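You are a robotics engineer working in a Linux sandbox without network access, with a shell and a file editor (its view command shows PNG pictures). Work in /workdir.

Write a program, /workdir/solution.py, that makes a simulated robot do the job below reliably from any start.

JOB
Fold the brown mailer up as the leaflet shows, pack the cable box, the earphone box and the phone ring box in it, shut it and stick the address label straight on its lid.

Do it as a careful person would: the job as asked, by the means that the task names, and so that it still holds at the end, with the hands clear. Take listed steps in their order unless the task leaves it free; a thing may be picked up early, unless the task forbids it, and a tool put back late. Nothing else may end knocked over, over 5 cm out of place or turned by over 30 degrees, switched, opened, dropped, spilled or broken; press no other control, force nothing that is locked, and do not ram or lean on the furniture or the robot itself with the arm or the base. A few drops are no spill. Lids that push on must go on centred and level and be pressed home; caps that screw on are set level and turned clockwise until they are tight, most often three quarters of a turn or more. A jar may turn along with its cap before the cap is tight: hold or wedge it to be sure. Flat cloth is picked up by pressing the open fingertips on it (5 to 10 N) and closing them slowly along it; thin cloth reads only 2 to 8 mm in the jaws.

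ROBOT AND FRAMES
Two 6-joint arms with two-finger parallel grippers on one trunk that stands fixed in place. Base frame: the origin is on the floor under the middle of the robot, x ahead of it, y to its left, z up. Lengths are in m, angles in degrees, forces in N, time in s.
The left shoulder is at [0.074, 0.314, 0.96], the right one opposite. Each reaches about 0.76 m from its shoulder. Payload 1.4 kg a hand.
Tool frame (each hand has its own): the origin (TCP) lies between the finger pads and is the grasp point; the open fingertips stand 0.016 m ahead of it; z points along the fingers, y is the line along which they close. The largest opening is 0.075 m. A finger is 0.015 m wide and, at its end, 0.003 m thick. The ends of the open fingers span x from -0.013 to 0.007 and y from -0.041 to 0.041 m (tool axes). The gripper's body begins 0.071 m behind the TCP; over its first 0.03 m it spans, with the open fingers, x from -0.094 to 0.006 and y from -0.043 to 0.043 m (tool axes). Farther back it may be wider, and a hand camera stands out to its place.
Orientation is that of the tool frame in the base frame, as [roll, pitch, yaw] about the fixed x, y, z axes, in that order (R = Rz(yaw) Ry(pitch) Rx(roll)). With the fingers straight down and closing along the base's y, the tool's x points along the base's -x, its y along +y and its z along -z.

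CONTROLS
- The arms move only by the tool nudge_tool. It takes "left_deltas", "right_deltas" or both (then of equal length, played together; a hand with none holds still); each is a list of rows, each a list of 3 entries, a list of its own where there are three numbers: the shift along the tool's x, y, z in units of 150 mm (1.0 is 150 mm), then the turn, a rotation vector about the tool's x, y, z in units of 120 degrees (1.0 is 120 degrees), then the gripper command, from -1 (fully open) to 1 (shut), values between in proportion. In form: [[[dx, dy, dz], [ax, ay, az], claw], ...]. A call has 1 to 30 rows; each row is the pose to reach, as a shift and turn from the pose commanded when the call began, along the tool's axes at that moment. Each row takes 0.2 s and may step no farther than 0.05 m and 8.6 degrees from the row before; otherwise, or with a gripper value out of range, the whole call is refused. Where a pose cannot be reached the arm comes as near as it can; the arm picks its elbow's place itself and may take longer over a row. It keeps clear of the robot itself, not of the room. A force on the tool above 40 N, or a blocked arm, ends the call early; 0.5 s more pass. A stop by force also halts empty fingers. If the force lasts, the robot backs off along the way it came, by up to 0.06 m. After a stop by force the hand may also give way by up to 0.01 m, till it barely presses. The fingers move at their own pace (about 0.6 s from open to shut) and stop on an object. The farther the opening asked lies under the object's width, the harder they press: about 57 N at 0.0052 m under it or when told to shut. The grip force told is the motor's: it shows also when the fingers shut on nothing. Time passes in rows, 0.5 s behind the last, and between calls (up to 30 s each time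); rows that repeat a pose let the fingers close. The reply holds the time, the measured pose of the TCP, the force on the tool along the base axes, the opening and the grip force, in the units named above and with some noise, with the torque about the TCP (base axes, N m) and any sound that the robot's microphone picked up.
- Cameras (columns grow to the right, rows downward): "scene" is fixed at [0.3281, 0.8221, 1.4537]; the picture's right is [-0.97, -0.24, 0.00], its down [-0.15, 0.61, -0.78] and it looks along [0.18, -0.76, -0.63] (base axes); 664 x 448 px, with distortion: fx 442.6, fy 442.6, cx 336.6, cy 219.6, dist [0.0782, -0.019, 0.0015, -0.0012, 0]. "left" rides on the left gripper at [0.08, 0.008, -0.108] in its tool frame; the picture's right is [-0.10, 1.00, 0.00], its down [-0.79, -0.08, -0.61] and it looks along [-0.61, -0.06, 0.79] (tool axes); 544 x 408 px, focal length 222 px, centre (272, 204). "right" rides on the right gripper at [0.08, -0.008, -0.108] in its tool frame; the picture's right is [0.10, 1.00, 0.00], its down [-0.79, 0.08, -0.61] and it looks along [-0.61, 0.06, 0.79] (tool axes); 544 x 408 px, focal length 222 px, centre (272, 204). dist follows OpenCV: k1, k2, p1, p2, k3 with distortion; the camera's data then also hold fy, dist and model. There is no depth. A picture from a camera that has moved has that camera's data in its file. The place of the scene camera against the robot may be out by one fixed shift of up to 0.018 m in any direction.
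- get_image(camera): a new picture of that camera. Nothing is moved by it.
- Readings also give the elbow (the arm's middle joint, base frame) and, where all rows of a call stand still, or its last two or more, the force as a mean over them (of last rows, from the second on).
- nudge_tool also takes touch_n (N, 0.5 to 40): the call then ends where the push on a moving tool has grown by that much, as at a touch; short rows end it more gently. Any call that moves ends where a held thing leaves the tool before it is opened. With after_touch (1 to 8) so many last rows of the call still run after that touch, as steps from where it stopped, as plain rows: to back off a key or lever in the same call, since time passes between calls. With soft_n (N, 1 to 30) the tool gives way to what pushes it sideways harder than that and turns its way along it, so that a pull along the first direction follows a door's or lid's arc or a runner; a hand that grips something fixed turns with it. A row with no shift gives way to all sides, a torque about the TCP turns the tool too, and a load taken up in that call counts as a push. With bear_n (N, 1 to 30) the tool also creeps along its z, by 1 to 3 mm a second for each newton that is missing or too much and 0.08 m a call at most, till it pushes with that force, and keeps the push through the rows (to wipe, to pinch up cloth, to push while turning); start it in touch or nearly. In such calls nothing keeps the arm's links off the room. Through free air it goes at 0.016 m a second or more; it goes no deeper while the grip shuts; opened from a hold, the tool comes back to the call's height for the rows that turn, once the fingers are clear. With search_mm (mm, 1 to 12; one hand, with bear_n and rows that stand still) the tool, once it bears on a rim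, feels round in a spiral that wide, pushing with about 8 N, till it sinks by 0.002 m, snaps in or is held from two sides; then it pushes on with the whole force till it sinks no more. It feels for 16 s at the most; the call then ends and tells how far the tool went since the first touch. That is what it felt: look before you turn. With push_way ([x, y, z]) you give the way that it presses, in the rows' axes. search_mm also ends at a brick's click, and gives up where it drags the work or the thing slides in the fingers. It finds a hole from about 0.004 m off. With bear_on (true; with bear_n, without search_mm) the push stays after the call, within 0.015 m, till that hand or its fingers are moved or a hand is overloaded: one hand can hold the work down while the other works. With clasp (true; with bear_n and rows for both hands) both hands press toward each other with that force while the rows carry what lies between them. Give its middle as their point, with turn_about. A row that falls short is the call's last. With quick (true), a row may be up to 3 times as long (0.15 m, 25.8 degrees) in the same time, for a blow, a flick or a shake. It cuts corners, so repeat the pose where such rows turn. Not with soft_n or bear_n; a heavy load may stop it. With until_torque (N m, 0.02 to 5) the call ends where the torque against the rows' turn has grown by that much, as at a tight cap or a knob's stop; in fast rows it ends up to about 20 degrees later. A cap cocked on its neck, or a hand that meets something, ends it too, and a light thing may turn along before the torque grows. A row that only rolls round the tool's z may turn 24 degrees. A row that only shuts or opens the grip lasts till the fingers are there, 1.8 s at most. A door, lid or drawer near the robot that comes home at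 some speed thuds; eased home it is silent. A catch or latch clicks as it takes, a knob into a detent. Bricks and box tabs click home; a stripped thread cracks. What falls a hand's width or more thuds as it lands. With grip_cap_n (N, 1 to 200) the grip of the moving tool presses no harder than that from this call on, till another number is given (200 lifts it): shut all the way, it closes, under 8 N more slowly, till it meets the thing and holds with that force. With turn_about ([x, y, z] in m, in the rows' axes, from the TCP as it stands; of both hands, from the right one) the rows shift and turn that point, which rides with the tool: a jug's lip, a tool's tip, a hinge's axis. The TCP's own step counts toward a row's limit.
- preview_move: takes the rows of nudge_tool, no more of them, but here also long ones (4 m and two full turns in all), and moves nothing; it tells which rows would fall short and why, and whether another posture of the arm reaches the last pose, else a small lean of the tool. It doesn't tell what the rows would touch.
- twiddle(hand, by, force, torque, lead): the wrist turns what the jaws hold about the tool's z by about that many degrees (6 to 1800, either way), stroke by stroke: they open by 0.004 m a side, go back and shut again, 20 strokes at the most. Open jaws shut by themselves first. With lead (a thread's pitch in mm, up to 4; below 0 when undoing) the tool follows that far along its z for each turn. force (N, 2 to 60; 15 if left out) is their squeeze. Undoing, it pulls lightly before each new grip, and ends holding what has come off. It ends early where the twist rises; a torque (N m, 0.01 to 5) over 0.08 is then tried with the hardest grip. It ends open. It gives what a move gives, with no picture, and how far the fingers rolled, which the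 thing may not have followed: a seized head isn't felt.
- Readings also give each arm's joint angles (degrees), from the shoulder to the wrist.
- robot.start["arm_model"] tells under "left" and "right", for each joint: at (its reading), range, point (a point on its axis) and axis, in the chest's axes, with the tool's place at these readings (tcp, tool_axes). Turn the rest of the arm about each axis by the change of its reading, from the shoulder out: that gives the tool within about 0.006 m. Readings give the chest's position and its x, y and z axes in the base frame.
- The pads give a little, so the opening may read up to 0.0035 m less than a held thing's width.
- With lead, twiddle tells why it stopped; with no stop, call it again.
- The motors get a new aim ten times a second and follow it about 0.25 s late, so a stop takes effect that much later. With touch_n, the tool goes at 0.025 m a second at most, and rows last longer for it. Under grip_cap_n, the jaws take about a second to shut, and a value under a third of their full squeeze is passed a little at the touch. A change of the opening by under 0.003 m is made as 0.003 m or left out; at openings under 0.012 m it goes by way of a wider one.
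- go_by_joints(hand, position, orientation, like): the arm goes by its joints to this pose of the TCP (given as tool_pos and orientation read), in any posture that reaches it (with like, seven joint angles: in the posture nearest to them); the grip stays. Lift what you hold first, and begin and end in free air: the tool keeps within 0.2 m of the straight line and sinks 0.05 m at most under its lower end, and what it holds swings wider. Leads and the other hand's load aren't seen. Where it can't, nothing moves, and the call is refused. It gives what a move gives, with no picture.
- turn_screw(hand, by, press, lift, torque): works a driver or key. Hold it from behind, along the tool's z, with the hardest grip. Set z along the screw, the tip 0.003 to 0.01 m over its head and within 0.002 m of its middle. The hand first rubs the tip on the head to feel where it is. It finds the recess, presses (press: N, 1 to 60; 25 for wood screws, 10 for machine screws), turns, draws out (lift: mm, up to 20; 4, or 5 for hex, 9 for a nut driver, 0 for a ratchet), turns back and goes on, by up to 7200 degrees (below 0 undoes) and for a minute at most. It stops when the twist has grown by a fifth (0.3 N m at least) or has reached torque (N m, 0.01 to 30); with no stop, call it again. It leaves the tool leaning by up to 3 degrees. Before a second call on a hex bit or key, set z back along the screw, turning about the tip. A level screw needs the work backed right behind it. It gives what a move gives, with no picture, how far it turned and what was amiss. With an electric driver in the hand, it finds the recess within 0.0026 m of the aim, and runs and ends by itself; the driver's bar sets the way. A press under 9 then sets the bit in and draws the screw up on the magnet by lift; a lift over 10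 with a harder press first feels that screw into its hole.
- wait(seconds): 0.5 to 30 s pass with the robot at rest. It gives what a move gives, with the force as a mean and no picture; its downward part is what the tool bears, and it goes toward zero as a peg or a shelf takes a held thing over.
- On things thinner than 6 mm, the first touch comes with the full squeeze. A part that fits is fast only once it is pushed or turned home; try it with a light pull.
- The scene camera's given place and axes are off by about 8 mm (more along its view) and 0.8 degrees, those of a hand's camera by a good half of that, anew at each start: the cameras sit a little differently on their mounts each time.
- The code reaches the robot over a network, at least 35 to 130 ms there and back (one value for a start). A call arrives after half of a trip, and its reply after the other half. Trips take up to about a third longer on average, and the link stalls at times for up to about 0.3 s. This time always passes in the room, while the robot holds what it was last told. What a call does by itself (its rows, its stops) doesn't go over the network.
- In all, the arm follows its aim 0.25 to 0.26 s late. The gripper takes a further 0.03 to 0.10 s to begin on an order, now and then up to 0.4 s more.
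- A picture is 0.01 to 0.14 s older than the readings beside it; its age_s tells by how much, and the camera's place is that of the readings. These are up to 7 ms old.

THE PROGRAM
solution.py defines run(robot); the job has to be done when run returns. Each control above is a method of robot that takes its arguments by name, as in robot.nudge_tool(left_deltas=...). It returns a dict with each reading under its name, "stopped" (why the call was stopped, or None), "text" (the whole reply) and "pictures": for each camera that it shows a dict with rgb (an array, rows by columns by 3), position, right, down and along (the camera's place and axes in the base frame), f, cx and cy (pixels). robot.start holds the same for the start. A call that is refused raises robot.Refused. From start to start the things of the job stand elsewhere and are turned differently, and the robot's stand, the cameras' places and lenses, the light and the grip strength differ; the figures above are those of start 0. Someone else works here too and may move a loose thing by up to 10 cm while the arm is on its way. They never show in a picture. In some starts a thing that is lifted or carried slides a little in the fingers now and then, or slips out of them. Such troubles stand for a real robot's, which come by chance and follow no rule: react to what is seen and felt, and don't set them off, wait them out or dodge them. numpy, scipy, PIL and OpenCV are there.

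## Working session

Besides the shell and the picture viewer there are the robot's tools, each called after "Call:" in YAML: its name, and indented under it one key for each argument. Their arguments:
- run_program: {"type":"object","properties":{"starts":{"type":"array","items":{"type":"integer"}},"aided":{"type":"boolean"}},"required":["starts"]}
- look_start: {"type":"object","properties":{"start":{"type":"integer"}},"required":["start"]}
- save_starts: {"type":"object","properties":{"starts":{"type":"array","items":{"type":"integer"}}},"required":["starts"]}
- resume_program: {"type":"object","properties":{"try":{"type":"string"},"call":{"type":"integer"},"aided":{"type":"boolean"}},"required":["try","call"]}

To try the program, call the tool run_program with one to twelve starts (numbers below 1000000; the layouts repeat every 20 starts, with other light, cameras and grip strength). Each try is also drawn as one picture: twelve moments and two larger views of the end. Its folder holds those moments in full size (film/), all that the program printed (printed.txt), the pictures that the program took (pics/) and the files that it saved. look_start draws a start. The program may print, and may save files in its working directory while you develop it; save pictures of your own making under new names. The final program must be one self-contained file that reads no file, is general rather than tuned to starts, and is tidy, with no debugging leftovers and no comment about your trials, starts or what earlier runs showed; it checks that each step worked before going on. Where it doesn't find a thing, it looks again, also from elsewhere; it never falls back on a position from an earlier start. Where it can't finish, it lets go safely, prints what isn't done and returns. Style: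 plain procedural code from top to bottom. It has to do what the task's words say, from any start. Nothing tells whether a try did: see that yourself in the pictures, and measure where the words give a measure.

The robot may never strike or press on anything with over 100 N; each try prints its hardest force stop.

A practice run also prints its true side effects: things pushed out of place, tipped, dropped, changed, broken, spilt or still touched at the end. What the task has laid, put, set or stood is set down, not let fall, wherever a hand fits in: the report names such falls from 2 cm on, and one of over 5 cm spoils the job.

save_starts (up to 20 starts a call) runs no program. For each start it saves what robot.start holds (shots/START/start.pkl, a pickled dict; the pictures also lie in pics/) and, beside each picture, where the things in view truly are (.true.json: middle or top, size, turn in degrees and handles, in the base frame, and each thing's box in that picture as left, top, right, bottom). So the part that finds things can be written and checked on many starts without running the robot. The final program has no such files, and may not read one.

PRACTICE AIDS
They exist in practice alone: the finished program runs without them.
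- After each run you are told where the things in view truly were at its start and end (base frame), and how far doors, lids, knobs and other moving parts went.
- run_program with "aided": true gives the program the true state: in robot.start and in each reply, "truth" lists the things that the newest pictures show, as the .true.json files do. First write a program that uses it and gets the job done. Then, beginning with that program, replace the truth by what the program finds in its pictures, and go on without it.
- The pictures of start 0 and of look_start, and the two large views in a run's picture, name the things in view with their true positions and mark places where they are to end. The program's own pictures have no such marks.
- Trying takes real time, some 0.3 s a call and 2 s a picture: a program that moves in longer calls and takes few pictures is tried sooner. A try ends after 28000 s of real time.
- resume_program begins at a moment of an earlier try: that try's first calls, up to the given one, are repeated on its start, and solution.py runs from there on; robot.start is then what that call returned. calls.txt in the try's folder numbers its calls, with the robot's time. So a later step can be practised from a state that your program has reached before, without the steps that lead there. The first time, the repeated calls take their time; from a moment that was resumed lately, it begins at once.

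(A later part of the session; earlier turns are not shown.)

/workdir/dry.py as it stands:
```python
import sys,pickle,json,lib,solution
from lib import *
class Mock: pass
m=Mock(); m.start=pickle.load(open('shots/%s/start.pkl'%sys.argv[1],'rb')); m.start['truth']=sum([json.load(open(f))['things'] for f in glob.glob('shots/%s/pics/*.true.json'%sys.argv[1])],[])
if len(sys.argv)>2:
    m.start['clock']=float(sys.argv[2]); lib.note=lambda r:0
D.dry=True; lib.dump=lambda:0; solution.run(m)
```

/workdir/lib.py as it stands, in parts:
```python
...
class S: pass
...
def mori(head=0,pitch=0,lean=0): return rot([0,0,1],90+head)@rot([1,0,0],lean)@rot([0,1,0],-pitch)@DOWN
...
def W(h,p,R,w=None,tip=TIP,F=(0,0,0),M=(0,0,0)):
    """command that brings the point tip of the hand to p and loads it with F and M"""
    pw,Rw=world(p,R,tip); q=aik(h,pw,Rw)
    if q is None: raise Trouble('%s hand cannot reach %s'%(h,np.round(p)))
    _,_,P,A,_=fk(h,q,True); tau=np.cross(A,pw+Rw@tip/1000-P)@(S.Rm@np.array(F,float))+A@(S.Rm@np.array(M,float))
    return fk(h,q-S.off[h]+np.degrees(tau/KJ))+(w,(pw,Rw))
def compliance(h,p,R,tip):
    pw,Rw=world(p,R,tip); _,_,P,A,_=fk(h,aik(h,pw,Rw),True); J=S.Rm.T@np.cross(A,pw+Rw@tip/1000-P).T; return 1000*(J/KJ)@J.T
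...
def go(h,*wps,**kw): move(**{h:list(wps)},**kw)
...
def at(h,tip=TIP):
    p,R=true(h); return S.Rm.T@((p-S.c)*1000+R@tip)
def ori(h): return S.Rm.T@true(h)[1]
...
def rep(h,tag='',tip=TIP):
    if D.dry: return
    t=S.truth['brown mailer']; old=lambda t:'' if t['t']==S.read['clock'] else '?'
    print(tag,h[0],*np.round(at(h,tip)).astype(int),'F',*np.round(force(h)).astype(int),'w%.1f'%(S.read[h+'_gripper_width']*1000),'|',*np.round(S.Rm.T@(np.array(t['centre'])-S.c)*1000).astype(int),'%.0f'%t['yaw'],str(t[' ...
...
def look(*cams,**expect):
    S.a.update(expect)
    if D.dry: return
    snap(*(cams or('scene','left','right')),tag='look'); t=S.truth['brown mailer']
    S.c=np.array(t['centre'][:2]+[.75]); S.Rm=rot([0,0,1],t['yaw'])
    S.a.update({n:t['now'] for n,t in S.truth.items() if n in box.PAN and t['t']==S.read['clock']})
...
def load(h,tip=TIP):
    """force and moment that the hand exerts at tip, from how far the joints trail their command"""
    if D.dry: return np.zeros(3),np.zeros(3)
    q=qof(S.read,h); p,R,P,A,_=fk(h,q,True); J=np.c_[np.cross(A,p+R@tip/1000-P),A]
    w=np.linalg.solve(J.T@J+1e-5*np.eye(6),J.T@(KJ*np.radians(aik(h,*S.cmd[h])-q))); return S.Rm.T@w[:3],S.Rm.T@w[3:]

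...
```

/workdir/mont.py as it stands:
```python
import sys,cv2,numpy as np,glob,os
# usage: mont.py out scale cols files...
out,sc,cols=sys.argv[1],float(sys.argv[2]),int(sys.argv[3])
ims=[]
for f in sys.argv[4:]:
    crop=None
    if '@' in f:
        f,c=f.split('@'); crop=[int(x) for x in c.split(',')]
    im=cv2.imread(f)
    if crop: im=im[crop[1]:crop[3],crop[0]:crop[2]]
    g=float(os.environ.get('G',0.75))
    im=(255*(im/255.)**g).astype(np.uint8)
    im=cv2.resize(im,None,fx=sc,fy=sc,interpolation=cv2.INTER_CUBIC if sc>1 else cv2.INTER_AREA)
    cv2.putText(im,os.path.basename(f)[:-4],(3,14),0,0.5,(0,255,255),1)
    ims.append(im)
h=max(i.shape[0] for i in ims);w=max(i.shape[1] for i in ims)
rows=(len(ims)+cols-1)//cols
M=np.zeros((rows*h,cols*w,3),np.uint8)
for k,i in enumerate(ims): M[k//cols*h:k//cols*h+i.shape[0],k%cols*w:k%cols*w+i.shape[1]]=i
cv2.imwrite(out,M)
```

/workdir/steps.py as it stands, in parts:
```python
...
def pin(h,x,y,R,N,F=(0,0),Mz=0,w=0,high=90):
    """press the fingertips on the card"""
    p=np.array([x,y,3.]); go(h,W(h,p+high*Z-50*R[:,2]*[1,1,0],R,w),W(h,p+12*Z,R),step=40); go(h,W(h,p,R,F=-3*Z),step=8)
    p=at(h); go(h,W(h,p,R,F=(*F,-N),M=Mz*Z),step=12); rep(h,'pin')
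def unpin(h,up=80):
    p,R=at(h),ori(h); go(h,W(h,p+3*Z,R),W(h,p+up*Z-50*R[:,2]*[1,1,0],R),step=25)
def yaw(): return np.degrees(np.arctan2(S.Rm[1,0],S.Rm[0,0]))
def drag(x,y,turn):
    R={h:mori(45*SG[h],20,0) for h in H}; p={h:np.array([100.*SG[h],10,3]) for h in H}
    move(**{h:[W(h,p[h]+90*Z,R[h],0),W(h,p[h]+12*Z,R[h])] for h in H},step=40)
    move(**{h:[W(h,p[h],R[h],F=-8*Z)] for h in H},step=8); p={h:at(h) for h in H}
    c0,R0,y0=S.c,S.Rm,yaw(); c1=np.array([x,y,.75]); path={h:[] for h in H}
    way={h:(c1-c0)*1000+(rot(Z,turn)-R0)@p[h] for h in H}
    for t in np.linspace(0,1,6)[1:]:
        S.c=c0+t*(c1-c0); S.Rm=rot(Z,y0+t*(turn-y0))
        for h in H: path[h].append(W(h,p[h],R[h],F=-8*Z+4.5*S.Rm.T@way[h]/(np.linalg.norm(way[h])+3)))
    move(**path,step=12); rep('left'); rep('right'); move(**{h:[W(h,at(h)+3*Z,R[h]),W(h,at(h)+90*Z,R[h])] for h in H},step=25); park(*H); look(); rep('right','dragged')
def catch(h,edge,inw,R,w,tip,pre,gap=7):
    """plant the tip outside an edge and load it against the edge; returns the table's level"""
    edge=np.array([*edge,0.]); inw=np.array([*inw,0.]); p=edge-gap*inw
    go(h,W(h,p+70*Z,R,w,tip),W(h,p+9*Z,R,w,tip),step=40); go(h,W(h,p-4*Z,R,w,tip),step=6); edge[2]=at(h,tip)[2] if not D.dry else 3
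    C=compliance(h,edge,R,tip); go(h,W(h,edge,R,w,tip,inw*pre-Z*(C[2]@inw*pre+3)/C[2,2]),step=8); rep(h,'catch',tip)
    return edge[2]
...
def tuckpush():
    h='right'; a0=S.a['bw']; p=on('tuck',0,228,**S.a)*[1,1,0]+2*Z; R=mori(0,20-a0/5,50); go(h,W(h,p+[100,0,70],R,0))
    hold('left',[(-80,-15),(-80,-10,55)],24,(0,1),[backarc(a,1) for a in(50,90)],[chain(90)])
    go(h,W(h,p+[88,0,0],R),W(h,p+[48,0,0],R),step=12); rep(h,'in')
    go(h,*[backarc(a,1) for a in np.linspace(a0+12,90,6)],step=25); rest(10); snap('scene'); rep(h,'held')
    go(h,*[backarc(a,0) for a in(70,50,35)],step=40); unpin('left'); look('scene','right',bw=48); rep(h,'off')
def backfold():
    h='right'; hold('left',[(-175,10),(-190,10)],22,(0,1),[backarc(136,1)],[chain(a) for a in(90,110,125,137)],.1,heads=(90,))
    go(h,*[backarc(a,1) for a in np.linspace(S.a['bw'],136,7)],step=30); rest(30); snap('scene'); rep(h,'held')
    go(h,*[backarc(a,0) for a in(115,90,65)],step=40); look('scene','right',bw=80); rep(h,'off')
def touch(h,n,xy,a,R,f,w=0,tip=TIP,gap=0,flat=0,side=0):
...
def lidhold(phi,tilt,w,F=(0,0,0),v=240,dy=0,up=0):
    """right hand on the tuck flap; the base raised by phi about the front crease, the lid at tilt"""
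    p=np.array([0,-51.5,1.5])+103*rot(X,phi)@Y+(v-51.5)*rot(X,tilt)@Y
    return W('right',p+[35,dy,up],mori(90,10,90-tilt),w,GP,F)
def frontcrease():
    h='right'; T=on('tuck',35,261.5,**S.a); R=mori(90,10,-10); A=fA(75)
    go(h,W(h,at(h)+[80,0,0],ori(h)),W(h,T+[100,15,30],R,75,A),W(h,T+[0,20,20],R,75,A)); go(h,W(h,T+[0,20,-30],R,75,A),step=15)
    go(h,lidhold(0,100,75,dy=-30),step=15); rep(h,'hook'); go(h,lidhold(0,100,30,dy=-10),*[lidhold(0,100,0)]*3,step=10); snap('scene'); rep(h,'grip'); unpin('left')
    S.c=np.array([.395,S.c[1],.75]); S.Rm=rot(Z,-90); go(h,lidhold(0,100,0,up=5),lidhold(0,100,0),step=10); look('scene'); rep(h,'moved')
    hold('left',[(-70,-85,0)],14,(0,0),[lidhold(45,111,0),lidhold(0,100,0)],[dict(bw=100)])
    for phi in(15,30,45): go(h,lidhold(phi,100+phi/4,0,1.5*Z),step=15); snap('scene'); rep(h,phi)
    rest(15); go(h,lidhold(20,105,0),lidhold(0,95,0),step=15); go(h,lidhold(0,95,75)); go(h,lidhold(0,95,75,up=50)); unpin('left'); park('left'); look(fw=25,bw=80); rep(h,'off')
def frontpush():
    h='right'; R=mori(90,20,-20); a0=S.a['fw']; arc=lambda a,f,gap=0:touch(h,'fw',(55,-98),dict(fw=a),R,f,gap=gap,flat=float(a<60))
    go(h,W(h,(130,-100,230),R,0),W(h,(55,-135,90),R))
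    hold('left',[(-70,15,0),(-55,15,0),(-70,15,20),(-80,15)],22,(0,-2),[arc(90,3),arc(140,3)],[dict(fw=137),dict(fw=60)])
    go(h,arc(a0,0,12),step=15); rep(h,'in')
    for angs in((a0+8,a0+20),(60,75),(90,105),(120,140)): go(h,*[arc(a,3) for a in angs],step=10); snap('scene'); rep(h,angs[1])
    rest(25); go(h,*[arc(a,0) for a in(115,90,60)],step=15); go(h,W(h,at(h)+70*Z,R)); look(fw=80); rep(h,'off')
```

Call:
resume_program:
  try: "038_start10"
  call: 30
  aided: true

```text
start 10: the program ran to its end; ended at 179 s after 55 calls; force stops 0; side effects: none; picture: runs/039_start10/film.png
truly, at the start (base frame, m): brown mailer middle [0.42, -0.037, 0.751], turned -96.0 degrees; cable box middle [0.519, 0.364, 0.762], turned 41.0 degrees; brown mailer inside top [0.424, -0.037, 0.753], turned -96.0 degrees; earphone box middle [0.568, 0.303, 0.762], turned 33.0 degrees; phone ring box middle [0.616, 0.242, 0.762], turned 44.0 degrees; address label middle [0.511, -0.415, 0.825], turned -90.0 degrees; brown mailer right front ear middle [0.33, -0.135, 0.751], turned to -0.0 degrees (shut 90.0, open 0.0); brown mailer front wall middle [0.34, -0.028, 0.751], turned to 0.0 degrees (shut 90.0, open 0.0); brown mailer right outer wall middle [0.407, -0.153, 0.751], turned to -0.0 degrees (shut 90.0, open 0.0); brown mailer right wall top middle [0.404, -0.185, 0.751], turned to -0.0 degrees (shut 90.0, open 0.0); brown mailer right inner wall middle [0.4, -0.217, 0.751], turned to -0.0 degrees (shut 90.0, open 0.0); brown mailer left front ear middle [0.353, 0.079, 0.751], turned to -0.0 degrees (shut 90.0, open 0.0); brown mailer right back ear middle [0.487, -0.152, 0.751], turned to 0.0 degrees (shut 90.0, open 0.0); brown mailer back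 wall middle [0.5, -0.045, 0.751], turned to -0.0 degrees (shut 90.0, open 0.0); brown mailer left outer wall middle [0.433, 0.08, 0.751], turned to -0.0 degrees (shut 90.0, open 0.0); brown mailer left wall top middle [0.436, 0.112, 0.751], turned to -0.0 degrees (shut 90.0, open 0.0)
truly, at the end (base frame, m): brown mailer middle [0.342, -0.044, 0.751], turned -89.0 degrees; cable box middle [0.519, 0.364, 0.762], turned 41.0 degrees; brown mailer inside top [0.346, -0.044, 0.753], turned -89.0 degrees; earphone box middle [0.568, 0.303, 0.762], turned 33.0 degrees; phone ring box middle [0.616, 0.242, 0.762], turned 44.0 degrees; address label middle [0.511, -0.415, 0.825], turned -90.0 degrees; brown mailer right front ear middle [0.265, -0.153, 0.751], turned to 0.1 degrees (shut 90.0, open 0.0); brown mailer front wall middle [0.261, -0.046, 0.751], turned to -1.5 degrees (shut 90.0, open 0.0); brown mailer right outer wall middle [0.344, -0.162, 0.752], turned to 0.3 degrees (shut 90.0, open 0.0); brown mailer right wall top middle [0.345, -0.194, 0.752], turned to 0.0 degrees (shut 90.0, open 0.0); brown mailer right inner wall middle [0.345, -0.226, 0.752], turned to -0.0 degrees (shut 90.0, open 0.0); brown mailer right lid wing middle [0.421, -0.141, 0.857], turned to 0.0 degrees (shut 90.0, open 0.0); brown mailer left front ear middle [0.261, 0.061, 0.747], turned to -10.6 degrees (shut 90.0, open 0.0); brown mailer right back ear middle [0.402, -0.151, 0.778], turned to -0.0 degrees (shut 90.0, open 0.0); brown mailer lid middle [0.419, -0.043, 0.856], turned to 0.7 degrees (shut 90.0, open 0.0); brown mailer back wall middle [0.4, -0.043, 0.78], turned to 75.6 degrees (shut 90.0, open 0.0)
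truly, parts that move: brown mailer right front ear turns from 90 (shut) to 0 (open) degrees: -0 at the start, -0 to 0.1 on the way, 0.1 at the end; brown mailer front wall turns from 90 (shut) to 0 (open) degrees: 0 at the start, -11.3 to 0.2 on the way, -1.5 at the end; brown mailer right outer wall turns from 90 (shut) to 0 (open) degrees: -0 at the start, -0 to 0.3 on the way, 0.3 at the end; brown mailer right wall top turns from 90 (shut) to 0 (open) degrees: -0 at the start, -0 to 0.1 on the way, 0 at the end; brown mailer right inner wall turns from 90 (shut) to 0 (open) degrees: -0 at the start, -0 to -0 on the way, -0 at the end; brown mailer left front ear turns from 90 (shut) to 0 (open) degrees: -0 at the start, -28.1 to 0.2 on the way, -10.6 at the end; brown mailer right back ear turns from 90 (shut) to 0 (open) degrees: 0 at the start, 0 to 0 on the way, -0 at the end; brown mailer back wall turns from 90 (shut) to 0 (open) degrees: -0 at the start, -0 to 98.2 on the way, 75.6 at the end
resumed /workdir/st/10_49.90.pkl 49.9
== before tuckpush call 31
  best pin ((-80, -15), 90, 35, 0) [143.  74. 133.  62.   8.]
pin l -90 -23 0 F 0 1 25 w74.5 | 0 0 2 -91 0 | bw=9 fw=-2 lid=-2
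in r 52 227 4 F 2 0 1 w0.0 | -1 1 2 -91 0 | bw=9 lfe=-10 lid=-2
held r 49 57 172 F 1 5 -1 w0.0 | 0 -2 10 -92 5 | bw=9? lbe=-6 lfe=-13 lid=7 low=6 tuck=-5
off r 45 222 64 F 0 -1 0 w0.0 | 0 0 2 -92 0 | bw=44 fw=-2 lfe=-7
== before backfold call 44
  best pin ((-190, 10), 90, 35, 0) [130. 116. 208.  62.  67.]
pin l -197 5 1 F 1 1 20 w74.5 | 0 0 2 -92 0 | bw=44 fw=-2 lfe=-7
held r 43 -83 117 F 0 0 1 w0.0 | 1 -6 2 -93 0 | bw=134 fw=-2 lfe=-7 lid=7
off r 40 150 155 F 0 -3 -1 w0.0 | 0 0 2 -93 0 | bw=78 fw=-2 lfe=-7
== before frontcrease call 54
hook r 32 -8 174 F -1 2 0 w75.0 | 0 0 2 -93 0 | bw=96 fw=-2 lfe=-7 lid=2
grip r 32 21 179 F 0 -1 1 w2.0 | 0 0 2 -93 0 | bw=98 fw=-2 lfe=-7 lid=2
moved r 33 58 181 F 0 -1 2 w2.0 | 0 0 2 -90 0 | bw=84 fw=-2 lfe=-6 lid=4 tuck=11
  best pin ((-70, -85, 0), 90, 35, 0) [105.  22.  36.  62.  22.]
pin l -79 -90 -2 F 3 2 7 w0.0 | 0 -1 2 -90 0 | bw=83 fw=-11 lfe=-6 lid=4 tuck=11
15 r 27 8 206 F -2 2 2 w2.0 | -10 -10 16 -91 15 | bw=83? fw=-8 lfe=-6 lid=3 tuck=4
30 r 30 -12 223 F 0 2 1 w2.0 | -3 -11 26 -90 28 | bw=83? lfe=-6 tuck=3
45 r 31 -38 243 F -1 1 -1 w2.0 | -1 -15 42 -90 39 | bw=83? lfe=-6 lwing=-2
off r 29 46 228 F 0 -1 0 w75.0 | 0 0 1 -89 0 | bw=76 lfe=-11?
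== before frontpush call 81
   extra: {'right hand out of reach, approached as far as the arm can': "row 13 (row 13: the arm would meet the robot's body; short by 0.018 m and 0.0 degrees)"}
TROUBLE stopped: None
```

```bash
cd /workdir && python3 - <<'E'
s=open('steps.py').read()
s=s.replace("""step=40); go(h,W(h,p,R,F=-3*Z),step=8)
    p=at(h); go(h,W(h,p,R,F=(*F,-N),M=Mz*Z),step=12); rep(h,'pin')""","""step=40); a=at(h)-p; go(h,W(h,p,R,F=-3*Z),step=8)
    b=at(h)-p; p=at(h); go(h,W(h,p,R,F=(*F,-N),M=Mz*Z),step=12); rep(h,'pin %s %s'%(a.round(),b.round()))
def slide(h,x,y,turn):
    p,R=at(h),ori(h); c0,R0,y0=S.c,S.Rm,yaw(); c1=np.array([x,y,.75]); way=(c1-c0)*1000+(rot(Z,turn)-R0)@p; path=[W(h,p,R,F=-7*Z)]
    for t in np.linspace(0,1,6)[1:]:
        S.c=c0+t*(c1-c0); S.Rm=rot(Z,y0+t*(turn-y0)); path.append(W(h,p,R,F=-7*Z+4*S.Rm.T@way/(np.linalg.norm(way)+3)))
    go(h,*path,step=12); p=at(h); go(h,W(h,p,ori(h),F=-12*Z),step=12); rep(h,'slid')""")
s=s.replace("[(-80,-15),(-80,-10,55)],24","[(-65,0,55)],24")
s=s.replace("step=40); look('scene','right',bw=80); rep(h,'off')","step=40); go(h,W(h,at(h)+[70,0,0],ori(h))); slide('left',.40,S.c[1],-90); look('scene','right',bw=80); rep(h,'off')")
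s=s.replace("go(h,W(h,at(h)+[80,0,0],ori(h)),W(h,T+[100,15,30],R,75,A),W(h,T+[0,20,20],R,75,A)); go(h,W(h,T+[0,20,-30],R,75,A),step=15)","go(h,W(h,T+[100,15,20],R,75,A),W(h,T+[0,15,15],R,75,A)); go(h,W(h,T+[0,15,-25],R,75,A),step=15)")
s=s.replace("    S.c=np.array([.395,S.c[1],.75]); S.Rm=rot(Z,-90); go(h,lidhold(0,100,0,up=5),lidhold(0,100,0),step=10); look('scene'); rep(h,'moved')\n","")
s=s.replace("go(h,W(h,(130,-100,230),R,0),W(h,(55,-135,90),R))","go(h,W(h,(120,-80,200),R,0),W(h,(55,-120,90),R))")
open('steps.py','w').write(s)
E
python3 dry.py 10 49.9
```

```text
resumed /workdir/st/10_49.90.pkl 49.9
== tuckpush
  best pin ((-65, 0, 55), 45, 25, 0) [159.  40.  75. 110.  -2.]
== backfold
  best pin ((-190, 10), 90, 35, 0) [130. 117. 208.  62.  67.]
== frontcrease
  best pin ((-70, -85, 0), 90, 35, -15) [ 97.  38.  55.  54. 192.]
== frontpush
  best pin ((-70, 15, 0), 90, 35, 0) [182. 131.  74.  62.  12.]
== end
```

```bash
cd /workdir && sed -i 's/\[backarc(a,1) for a in(50,90)\],\[chain(90)\]/[backarc(a,1) for a in(50,78)],[chain(80)]/; s/np.linspace(a0+12,90,6)/np.linspace(a0+12,78,6)/; s/for a in(70,50,35)\]/for a in(60,45,28)]/' steps.py && python3 dry.py 10 49.9 | head -3
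```

```text
resumed /workdir/st/10_49.90.pkl 49.9
== tuckpush
  best pin ((-65, 0, 55), 90, 35, 0) [159.  87. 116.  62.  20.]
```

Call:
resume_program:
  try: "038_start10"
  call: 30
  aided: true

```text
start 10: the program ran to its end; ended at 59 s after 7 calls; force stops 1, the hardest at 40 N; side effects: ob box is still touched; picture: runs/040_start10/film.png
truly, at the start (base frame, m): brown mailer middle [0.42, -0.037, 0.751], turned -96.0 degrees; cable box middle [0.519, 0.364, 0.762], turned 41.0 degrees; brown mailer inside top [0.424, -0.037, 0.753], turned -96.0 degrees; earphone box middle [0.568, 0.303, 0.762], turned 33.0 degrees; phone ring box middle [0.616, 0.242, 0.762], turned 44.0 degrees; address label middle [0.511, -0.415, 0.825], turned -90.0 degrees; brown mailer right front ear middle [0.33, -0.135, 0.751], turned to -0.0 degrees (shut 90.0, open 0.0); brown mailer front wall middle [0.34, -0.028, 0.751], turned to 0.0 degrees (shut 90.0, open 0.0); brown mailer right outer wall middle [0.407, -0.153, 0.751], turned to -0.0 degrees (shut 90.0, open 0.0); brown mailer right wall top middle [0.404, -0.185, 0.751], turned to -0.0 degrees (shut 90.0, open 0.0); brown mailer right inner wall middle [0.4, -0.217, 0.751], turned to -0.0 degrees (shut 90.0, open 0.0); brown mailer left front ear middle [0.353, 0.079, 0.751], turned to -0.0 degrees (shut 90.0, open 0.0); brown mailer right back ear middle [0.487, -0.152, 0.751], turned to 0.0 degrees (shut 90.0, open 0.0); brown mailer back wall middle [0.5, -0.045, 0.751], turned to -0.0 degrees (shut 90.0, open 0.0); brown mailer left outer wall middle [0.433, 0.08, 0.751], turned to -0.0 degrees (shut 90.0, open 0.0); brown mailer left wall top middle [0.436, 0.112, 0.751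], turned to -0.0 degrees (shut 90.0, open 0.0)
truly, at the end (base frame, m): brown mailer middle [0.347, -0.039, 0.751], turned -92.0 degrees; cable box middle [0.519, 0.364, 0.762], turned 41.0 degrees; brown mailer inside top [0.351, -0.039, 0.753], turned -92.0 degrees; earphone box middle [0.568, 0.303, 0.762], turned 33.0 degrees; phone ring box middle [0.616, 0.242, 0.762], turned 44.0 degrees; brown mailer left outer wall middle [0.35, 0.079, 0.752], turned to 0.0 degrees (shut 90.0, open 0.0); brown mailer left wall top middle [0.351, 0.111, 0.752], turned to 0.1 degrees (shut 90.0, open 0.0); brown mailer left front ear middle [0.271, 0.071, 0.752], turned to 0.0 degrees (shut 90.0, open 0.0); brown mailer left back ear middle [0.428, 0.067, 0.756], turned to 0.0 degrees (shut 90.0, open 0.0); brown mailer right lid wing middle [0.503, -0.141, 0.766], turned to 0.0 degrees (shut 90.0, open 0.0); brown mailer left inner wall middle [0.352, 0.143, 0.752], turned to -0.0 degrees (shut 90.0, open 0.0); brown mailer front wall middle [0.267, -0.036, 0.752], turned to 0.0 degrees (shut 90.0, open 0.0); brown mailer back wall middle [0.427, -0.041, 0.756], turned to 8.8 degrees (shut 90.0, open 0.0); brown mailer tuck flap middle [0.58, -0.045, 0.776], turned to 0.0 degrees (shut 90.0, open 0.0); brown mailer lid middle [0.505, -0.043, 0.766], turned to -1.9 degrees (shut 90.0, open 0.0); brown mailer left lid wing middle [0.508, 0.055, 0.766], turned to 0.0 degrees (shut 90.0, open 0.0)
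truly, parts that move: brown mailer right front ear turns from 90 (shut) to 0 (open) degrees: -0 at the start, -0 to -0 on the way, -0 at the end; brown mailer front wall turns from 90 (shut) to 0 (open) degrees: 0 at the start, 0 to 0 on the way, 0 at the end; brown mailer right outer wall turns from 90 (shut) to 0 (open) degrees: -0 at the start, -0 to -0 on the way, -0 at the end; brown mailer right wall top turns from 90 (shut) to 0 (open) degrees: -0 at the start, -0 to -0 on the way, -0 at the end; brown mailer right inner wall turns from 90 (shut) to 0 (open) degrees: -0 at the start, -0 to -0 on the way, -0 at the end; brown mailer left front ear turns from 90 (shut) to 0 (open) degrees: -0 at the start, -0 to -0 on the way, 0 at the end; brown mailer right back ear turns from 90 (shut) to 0 (open) degrees: 0 at the start, 0 to 0 on the way, 0 at the end; brown mailer back wall turns from 90 (shut) to 0 (open) degrees: -0 at the start, -0 to 8.8 on the way, 8.8 at the end
resumed /workdir/st/10_49.90.pkl 49.9
== before tuckpush call 31
  best pin ((-65, 0, 55), 90, 35, 0) [159.  87. 116.  62.  20.]
TROUBLE stopped: stopped in row 3 (left hand): the force on the tool passed its limit at 40 N (the readings are from after the stop); the commanded pose is now the measured one
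```

```bash
cd /workdir && tail -8 runs/040_start10/calls.txt; python3 - <<'E'
import pickle
from lib import *
s=pickle.load(open('runs/040_start10/shots.pkl','rb'))[0]; r=s['read']; print({k:r[k] for k in r if k.startswith('left')}); 
S.c,S.Rm,S.off,S.read=s['c'],s['Rm'],s['off'],r; print(at('left'))
for hd,p in((90,35),(0,25),(90,5),(45,25)): print(hd,p,compliance('left',(-65,0,3),mori(-hd,p),TIP).round(1).tolist())
E
```

```text
30 49.9 s wait
31 51.0 s wait
32 53.3 s nudge_tool
33 57.2 s nudge_tool
34 58.4 s nudge_tool
35 58.5 s get_image
36 58.6 s get_image
37 58.8 s get_image
{'left_tool_pos': [0.3487, 0.0384, 0.7687], 'left_orientation': [-179.2, 33.8, 88.7], 'left_ft_force': [-0.3, -0.7, 0.0], 'left_moment': [-0.03, -0.01, 0.04], 'left_gripper_width': 0.0546, 'left_finger_force': 0.1, 'left_joint angles': [35.1, 31.9, 0.0, 118.5, 9.9, 61.9, -51.5], 'left_elbow': [0.1901, 0.208, 1.1841], "left joints allow a turn about the tool's z of": [60.0, -180.0]}
[-70.408  -2.696   5.558]
90 35 [[5.6, 1.5, 2.8], [1.5, 8.5, 2.6], [2.8, 2.6, 3.1]]
0 25 [[7.8, 2.0, 2.1], [2.0, 7.0, 2.8], [2.1, 2.8, 2.8]]
90 5 [[7.4, 1.9, 0.8], [1.9, 7.4, 1.4], [0.8, 1.4, 2.3]]
45 25 [[7.0, 1.8, 2.7], [1.8, 7.6, 3.0], [2.7, 3.0, 3.0]]
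```

```bash
cd /workdir && sed -i 's/go(h,W(h,p,R,F=-3\*Z),step=8)/go(h,W(h,p,R,F=-3*Z),step=4)/; s/go(h,W(h,p-4\*Z,R,w,tip),step=6)/go(h,W(h,p-4*Z,R,w,tip),step=4)/; s/F=-8\*Z)\] for h in H},step=8)/F=-8*Z)] for h in H},step=4)/' steps.py && grep -c "step=4)" steps.py
```

```text
3
```

Call:
resume_program:
  try: "038_start10"
  call: 30
  aided: true

```text
start 10: the program ran to its end; ended at 231 s after 77 calls; force stops 0; side effects: ob box is still touched; picture: runs/041_start10/film.png
truly, at the start (base frame, m): brown mailer middle [0.42, -0.037, 0.751], turned -96.0 degrees; cable box middle [0.519, 0.364, 0.762], turned 41.0 degrees; brown mailer inside top [0.424, -0.037, 0.753], turned -96.0 degrees; earphone box middle [0.568, 0.303, 0.762], turned 33.0 degrees; phone ring box middle [0.616, 0.242, 0.762], turned 44.0 degrees; address label middle [0.511, -0.415, 0.825], turned -90.0 degrees; brown mailer right front ear middle [0.33, -0.135, 0.751], turned to -0.0 degrees (shut 90.0, open 0.0); brown mailer front wall middle [0.34, -0.028, 0.751], turned to 0.0 degrees (shut 90.0, open 0.0); brown mailer right outer wall middle [0.407, -0.153, 0.751], turned to -0.0 degrees (shut 90.0, open 0.0); brown mailer right wall top middle [0.404, -0.185, 0.751], turned to -0.0 degrees (shut 90.0, open 0.0); brown mailer right inner wall middle [0.4, -0.217, 0.751], turned to -0.0 degrees (shut 90.0, open 0.0); brown mailer left front ear middle [0.353, 0.079, 0.751], turned to -0.0 degrees (shut 90.0, open 0.0); brown mailer right back ear middle [0.487, -0.152, 0.751], turned to 0.0 degrees (shut 90.0, open 0.0); brown mailer back wall middle [0.5, -0.045, 0.751], turned to -0.0 degrees (shut 90.0, open 0.0); brown mailer left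 outer wall middle [0.433, 0.08, 0.751], turned to -0.0 degrees (shut 90.0, open 0.0); brown mailer left wall top middle [0.436, 0.112, 0.751], turned to -0.0 degrees (shut 90.0, open 0.0)
truly, at the end (base frame, m): brown mailer middle [0.352, -0.038, 0.751], turned -97.0 degrees; cable box middle [0.519, 0.364, 0.762], turned 41.0 degrees; brown mailer inside top [0.356, -0.039, 0.753], turned -97.0 degrees; earphone box middle [0.568, 0.303, 0.762], turned 33.0 degrees; phone ring box middle [0.616, 0.242, 0.762], turned 44.0 degrees; address label middle [0.511, -0.415, 0.825], turned -90.0 degrees; brown mailer left outer wall middle [0.367, 0.078, 0.752], turned to 0.0 degrees (shut 90.0, open 0.0); brown mailer left back ear middle [0.423, 0.061, 0.778], turned to -1.3 degrees (shut 90.0, open 0.0); brown mailer left wall top middle [0.371, 0.11, 0.752], turned to -0.1 degrees (shut 90.0, open 0.0); brown mailer left front ear middle [0.287, 0.078, 0.752], turned to 1.1 degrees (shut 90.0, open 0.0); brown mailer back wall middle [0.409, -0.046, 0.78], turned to 77.8 degrees (shut 90.0, open 0.0); brown mailer left inner wall middle [0.375, 0.142, 0.752], turned to 0.1 degrees (shut 90.0, open 0.0); brown mailer left lid wing middle [0.437, 0.05, 0.857], turned to -1.3 degrees (shut 90.0, open 0.0); brown mailer front wall middle [0.272, -0.028, 0.751], turned to -0.0 degrees (shut 90.0, open 0.0); brown mailer right front ear middle [0.26, -0.135, 0.751], turned to 0.0 degrees (shut 90.0, open 0.0); brown mailer lid middle [0.425, -0.048, 0.857], turned to 1.3 degrees (shut 90.0, open 0.0)
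truly, parts that move: brown mailer right front ear turns from 90 (shut) to 0 (open) degrees: -0 at the start, -0 to -0 on the way, 0 at the end; brown mailer front wall turns from 90 (shut) to 0 (open) degrees: 0 at the start, -6.3 to 0 on the way, -0 at the end; brown mailer right outer wall turns from 90 (shut) to 0 (open) degrees: -0 at the start, -0 to 0.6 on the way, 0.6 at the end; brown mailer right wall top turns from 90 (shut) to 0 (open) degrees: -0 at the start, -0 to -0 on the way, -0 at the end; brown mailer right inner wall turns from 90 (shut) to 0 (open) degrees: -0 at the start, -0.1 to -0 on the way, -0.1 at the end; brown mailer left front ear turns from 90 (shut) to 0 (open) degrees: -0 at the start, -1.4 to 2.8 on the way, 1.1 at the end; brown mailer right back ear turns from 90 (shut) to 0 (open) degrees: 0 at the start, -0.7 to 0 on the way, -0.7 at the end; brown mailer back wall turns from 90 (shut) to 0 (open) degrees: -0 at the start, -0 to 97.8 on the way, 77.8 at the end
resumed /workdir/st/10_49.90.pkl 49.9
== before tuckpush call 31
  best pin ((-65, 0, 55), 90, 35, 0) [159.  87. 116.  62.  20.]
pin [-0.  0. 13.] [-3. -4.  2.] l -75 -7 0 F 0 1 22 w54.6 | 0 0 1 -92 0 | bw=9 lid=-2
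in r 55 228 3 F 1 -4 1 w0.0 | 0 0 1 -91 0 | bw=8 lid=-2
held r 49 87 168 F 0 3 -2 w0.0 | -1 0 6 -91 3 | bw=75 lbe=-4 lid=9 low=4
off r 50 230 42 F -1 0 -1 w0.0 | 0 0 1 -91 0 | bw=39 fw=2
== before backfold call 44
  best pin ((-190, 10), 90, 35, 0) [133. 112. 208.  62.  67.]
pin [ 1.  0. 15.] [-3. -5.  0.] l -197 2 1 F 1 3 18 w74.5 | 1 0 2 -91 0 | bw=39 fw=-2
held r 45 -84 118 F 0 1 0 w0.0 | 1 0 2 -91 0 | bw=135 fw=-2 lid=7
slid l -196 -4 1 F 1 4 10 w74.5 | 3 -40 2 -97 0 | bw=75
off r 97 142 157 F 0 -1 0 w0.0 | 0 0 2 -97 0 | bw=75
== before frontcrease call 57
hook r 33 -9 173 F -1 0 -1 w75.0 | 0 0 2 -97 0 | bw=97 fw=-2 lid=2
grip r 32 22 179 F 0 0 0 w2.0 | 0 0 2 -98 0 | bw=98 lid=2
  best pin ((-70, -85, 0), 90, 35, 0) [121.  44.  35.  62. 124.]
pin [ 1.  2. 16.] [-5. -5.  2.] l -77 -91 2 F 2 1 11 w0.0 | 0 -1 3 -97 1 | bw=97 fw=-6 lid=2
15 r 31 9 203 F 0 1 0 w2.0 | -2 -4 17 -97 11 | bw=97? fw=-4 lid=2 tuck=2
30 r 24 -15 225 F -2 0 0 w2.0 | -13 -24 26 -97 27 | bw=97? fw=-3 lfe=2 lid=2 tuck=5
45 r 30 -37 241 F 0 1 -3 w2.0 | -4 -21 42 -98 35 | bw=97? lfe=3 lid=2 lwing=-6 tuck=3
off r 36 44 230 F 0 -1 -1 w74.8 | 0 0 2 -97 0 | bw=78
== before frontpush call 82
  best pin ((-70, 15, 0), 90, 35, 0) [175. 105.  66.  62.  16.]
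pin [-1.  1. 16.] [-4. -5.  2.] l -78 4 0 F 0 0 22 w0.0 | 0 0 1 -97 0 | bw=78
  !! ['right'] {'slack': 26, 'body': 0, 'hands': 61}
in r 54 -88 4 F 3 -6 10 w0.0 | 0 0 2 -97 0 | bw=78 fw=-3
  !! ['right'] {'slack': 25, 'body': -4, 'hands': 62}
18.7 r 46 -100 22 F 0 0 0 w0.0 | 0 0 1 -97 0 | bw=78
75 r 51 -53 52 F 0 0 -1 w0.0 | 0 0 1 -97 0 | bw=78
105 r 53 -32 55 F 0 -1 1 w0.0 | 0 0 1 -97 0 | bw=78
140 r 59 -17 35 F 2 -2 0 w0.0 | 0 0 1 -97 0 | bw=78
off r 57 -84 105 F 0 0 -1 w0.0 | 0 0 1 -97 0 | bw=78
== before end call 104
```

```bash
cd /workdir && python3 - <<'E'
s=open('steps.py').read()
s=s.replace(" slide('left',.40,S.c[1],-90);","")
s=s.replace("rep(h,'grip'); unpin('left')\n","rep(h,'grip'); unpin('left')\n    go(h,lidhold(0,100,0,up=50),step=15); S.c=np.array([.40,S.c[1],.75]); S.Rm=rot(Z,-90); go(h,lidhold(0,100,0,up=50),lidhold(0,100,0),step=10); c=S.c; look('scene'); rep(h,'moved %s'%(S.c-c))\n")
open('steps.py','w').write(s)
E
python3 dry.py 10 $(grep -w "^44" runs/041_start10/calls.txt | awk '{print $2}')
```

```text
resumed /workdir/st/10_83.30.pkl 83.3
== backfold
  best pin ((-190, 10), 90, 35, 0) [133. 112. 208.  62.  67.]
== frontcrease
  best pin ((-70, -85, 0), 90, 35, -15) [ 97.  38.  55.  54. 188.]
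== frontpush
  best pin ((-70, 15, 0), 90, 35, 0) [182. 131.  73.  62.  10.]
== end
```

Call:
resume_program:
  try: "041_start10"
  call: 44
  aided: true

```text
start 10: the program ran to its end; ended at 231 s after 63 calls; force stops 0; side effects: ob box is still touched; picture: runs/042_start10/film.png
truly, at the start (base frame, m): brown mailer middle [0.42, -0.037, 0.751], turned -96.0 degrees; cable box middle [0.519, 0.364, 0.762], turned 41.0 degrees; brown mailer inside top [0.424, -0.037, 0.753], turned -96.0 degrees; earphone box middle [0.568, 0.303, 0.762], turned 33.0 degrees; phone ring box middle [0.616, 0.242, 0.762], turned 44.0 degrees; address label middle [0.511, -0.415, 0.825], turned -90.0 degrees; brown mailer right front ear middle [0.33, -0.135, 0.751], turned to -0.0 degrees (shut 90.0, open 0.0); brown mailer front wall middle [0.34, -0.028, 0.751], turned to 0.0 degrees (shut 90.0, open 0.0); brown mailer right outer wall middle [0.407, -0.153, 0.751], turned to -0.0 degrees (shut 90.0, open 0.0); brown mailer right wall top middle [0.404, -0.185, 0.751], turned to -0.0 degrees (shut 90.0, open 0.0); brown mailer right inner wall middle [0.4, -0.217, 0.751], turned to -0.0 degrees (shut 90.0, open 0.0); brown mailer left front ear middle [0.353, 0.079, 0.751], turned to -0.0 degrees (shut 90.0, open 0.0); brown mailer right back ear middle [0.487, -0.152, 0.751], turned to 0.0 degrees (shut 90.0, open 0.0); brown mailer back wall middle [0.5, -0.045, 0.751], turned to -0.0 degrees (shut 90.0, open 0.0); brown mailer left outer wall middle [0.433, 0.08, 0.751], turned to -0.0 degrees (shut 90.0, open 0.0); brown mailer left wall top middle [0.436, 0.112, 0.751], turned to -0.0 degrees (shut 90.0, open 0.0)
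truly, at the end (base frame, m): brown mailer middle [0.385, -0.041, 0.751], turned -90.0 degrees; cable box middle [0.519, 0.364, 0.762], turned 41.0 degrees; brown mailer inside top [0.389, -0.041, 0.753], turned -90.0 degrees; earphone box middle [0.568, 0.303, 0.762], turned 33.0 degrees; phone ring box middle [0.616, 0.242, 0.762], turned 44.0 degrees; address label middle [0.511, -0.415, 0.825], turned -90.0 degrees; brown mailer left outer wall middle [0.385, 0.077, 0.752], turned to 0.2 degrees (shut 90.0, open 0.0); brown mailer left back ear middle [0.443, 0.066, 0.778], turned to -1.3 degrees (shut 90.0, open 0.0); brown mailer left wall top middle [0.385, 0.109, 0.752], turned to 0.1 degrees (shut 90.0, open 0.0); brown mailer back wall middle [0.442, -0.041, 0.78], turned to 78.1 degrees (shut 90.0, open 0.0); brown mailer left front ear middle [0.306, 0.067, 0.752], turned to 1.4 degrees (shut 90.0, open 0.0); brown mailer left inner wall middle [0.385, 0.141, 0.752], turned to 0.1 degrees (shut 90.0, open 0.0); brown mailer left lid wing middle [0.458, 0.057, 0.858], turned to -1.2 degrees (shut 90.0, open 0.0); brown mailer front wall middle [0.304, -0.041, 0.751], turned to -0.0 degrees (shut 90.0, open 0.0); brown mailer right front ear middle [0.305, -0.148, 0.752], turned to 0.1 degrees (shut 90.0, open 0.0); brown mailer lid middle [0.457, -0.041, 0.857], turned to 1.3 degrees (shut 90.0, open 0.0)
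truly, parts that move: brown mailer right front ear turns from 90 (shut) to 0 (open) degrees: -0 at the start, -0 to 0.1 on the way, 0.1 at the end; brown mailer front wall turns from 90 (shut) to 0 (open) degrees: 0 at the start, -0.1 to 4.4 on the way, -0 at the end; brown mailer right outer wall turns from 90 (shut) to 0 (open) degrees: -0 at the start, -0 to 0.2 on the way, 0.2 at the end; brown mailer right wall top turns from 90 (shut) to 0 (open) degrees: -0 at the start, -0 to -0 on the way, -0 at the end; brown mailer right inner wall turns from 90 (shut) to 0 (open) degrees: -0 at the start, -0.1 to -0 on the way, -0.1 at the end; brown mailer left front ear turns from 90 (shut) to 0 (open) degrees: -0 at the start, -1.4 to 1.6 on the way, 1.4 at the end; brown mailer right back ear turns from 90 (shut) to 0 (open) degrees: 0 at the start, -0.7 to 0 on the way, -0.7 at the end; brown mailer back wall turns from 90 (shut) to 0 (open) degrees: -0 at the start, -0 to 98.1 on the way, 78.1 at the end
resumed /workdir/st/10_83.30.pkl 83.3
== before backfold call 45
  best pin ((-190, 10), 90, 35, 0) [133. 112. 208.  62.  67.]
pin [-0. -0. 15.] [-3. -4.  1.] l -197 3 1 F -1 2 20 w74.5 | 0 0 2 -91 0 | bw=39 fw=-2
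held r 45 -83 117 F 0 0 1 w0.0 | 0 0 2 -91 0 | bw=135 fw=-2 lid=8
off r 114 144 155 F 0 -2 -1 w0.0 | 0 0 2 -91 0 | bw=78 fw=-2
== before frontcrease call 56
hook r 33 -7 174 F 0 1 0 w75.0 | 0 0 2 -91 0 | bw=96 fw=-2 lid=2
grip r 32 21 179 F 1 0 1 w2.0 | 0 0 2 -91 0 | bw=98 lid=2
moved [-0.014 -0.002  0.   ] r 30 35 181 F -1 1 4 w2.0 | 0 0 1 -90 0 | bw=94 fw=2 lid=2 tuck=4
  best pin ((-70, -85, 0), 90, 35, 0) [126.  55.  35.  62. 114.]
pin [-0.  2. 17.] [-6. -3.  2.] l -79 -88 3 F 0 1 14 w0.0 | 0 0 2 -90 0 | bw=94 lid=2 tuck=4
15 r 30 10 201 F -4 2 1 w2.0 | 0 -1 15 -90 11 | bw=94? fw=4 lid=2
30 r 30 -11 223 F -3 2 -1 w2.0 | 0 -6 32 -90 22 | bw=94? fw=4
   extra: {'the left forearm leant on something, up to 5 N': ''}
45 r 34 -32 236 F -1 2 -2 w2.2 | 5 -16 42 -93 29 | bw=94? fw=4 lfe=2 lwing=-10 tuck=4
off r 33 37 230 F 0 -1 0 w75.0 | 0 0 2 -90 0 | bw=78
== before frontpush call 84
  best pin ((-70, 15, 0), 90, 35, 0) [189. 116.  74.  62.  16.]
pin [-1.  2. 16.] [-4. -3.  1.] l -79 6 0 F 0 0 24 w0.0 | 0 0 1 -90 0 | bw=78
in r 56 -88 4 F 3 -6 9 w0.0 | 0 0 1 -90 0 | bw=78
19.9 r 46 -94 25 F -1 0 0 w0.0 | 0 0 1 -90 0 | bw=78
75 r 49 -48 57 F 0 0 0 w0.0 | 0 0 1 -90 0 | bw=78
105 r 52 -29 57 F 0 0 0 w0.0 | 0 0 1 -90 0 | bw=78
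140 r 58 -16 36 F 1 -1 0 w0.0 | 0 0 1 -90 0 | bw=78
off r 55 -85 103 F 0 0 -1 w0.0 | 0 0 1 -90 0 | bw=78
== before end call 104
```

```bash
cd /workdir && ls runs/042_start10/pics/*scene.png | tr '\n' ' '; f=($(ls runs/042_start10/pics/*scene.png)); python3 mont.py v/a.png 2 3 ${f[3]}@200,200,480,400 ${f[4]}@200,200,480,400 ${f[5]}@200,200,480,400 ${f[6]}@200,200,480,400 ${f[7]}@200,200,480,400 ${f[10]}@200,200,480,400
```

```text
runs/042_start10/pics/068_scene.png runs/042_start10/pics/071_scene.png runs/042_start10/pics/079_scene.png runs/042_start10/pics/083_scene.png runs/042_start10/pics/088_scene.png runs/042_start10/pics/090_scene.png runs/042_start10/pics/092_scene.png runs/042_start10/pics/100_scene.png runs/042_start10/pics/111_scene.png runs/042_start10/pics/113_scene.png runs/042_start10/pics/115_scene.png runs/042_start10/pics/117_scene.png runs/042_start10/pics/122_scene.png runs/042_start10/pics/126_scene.png 
```

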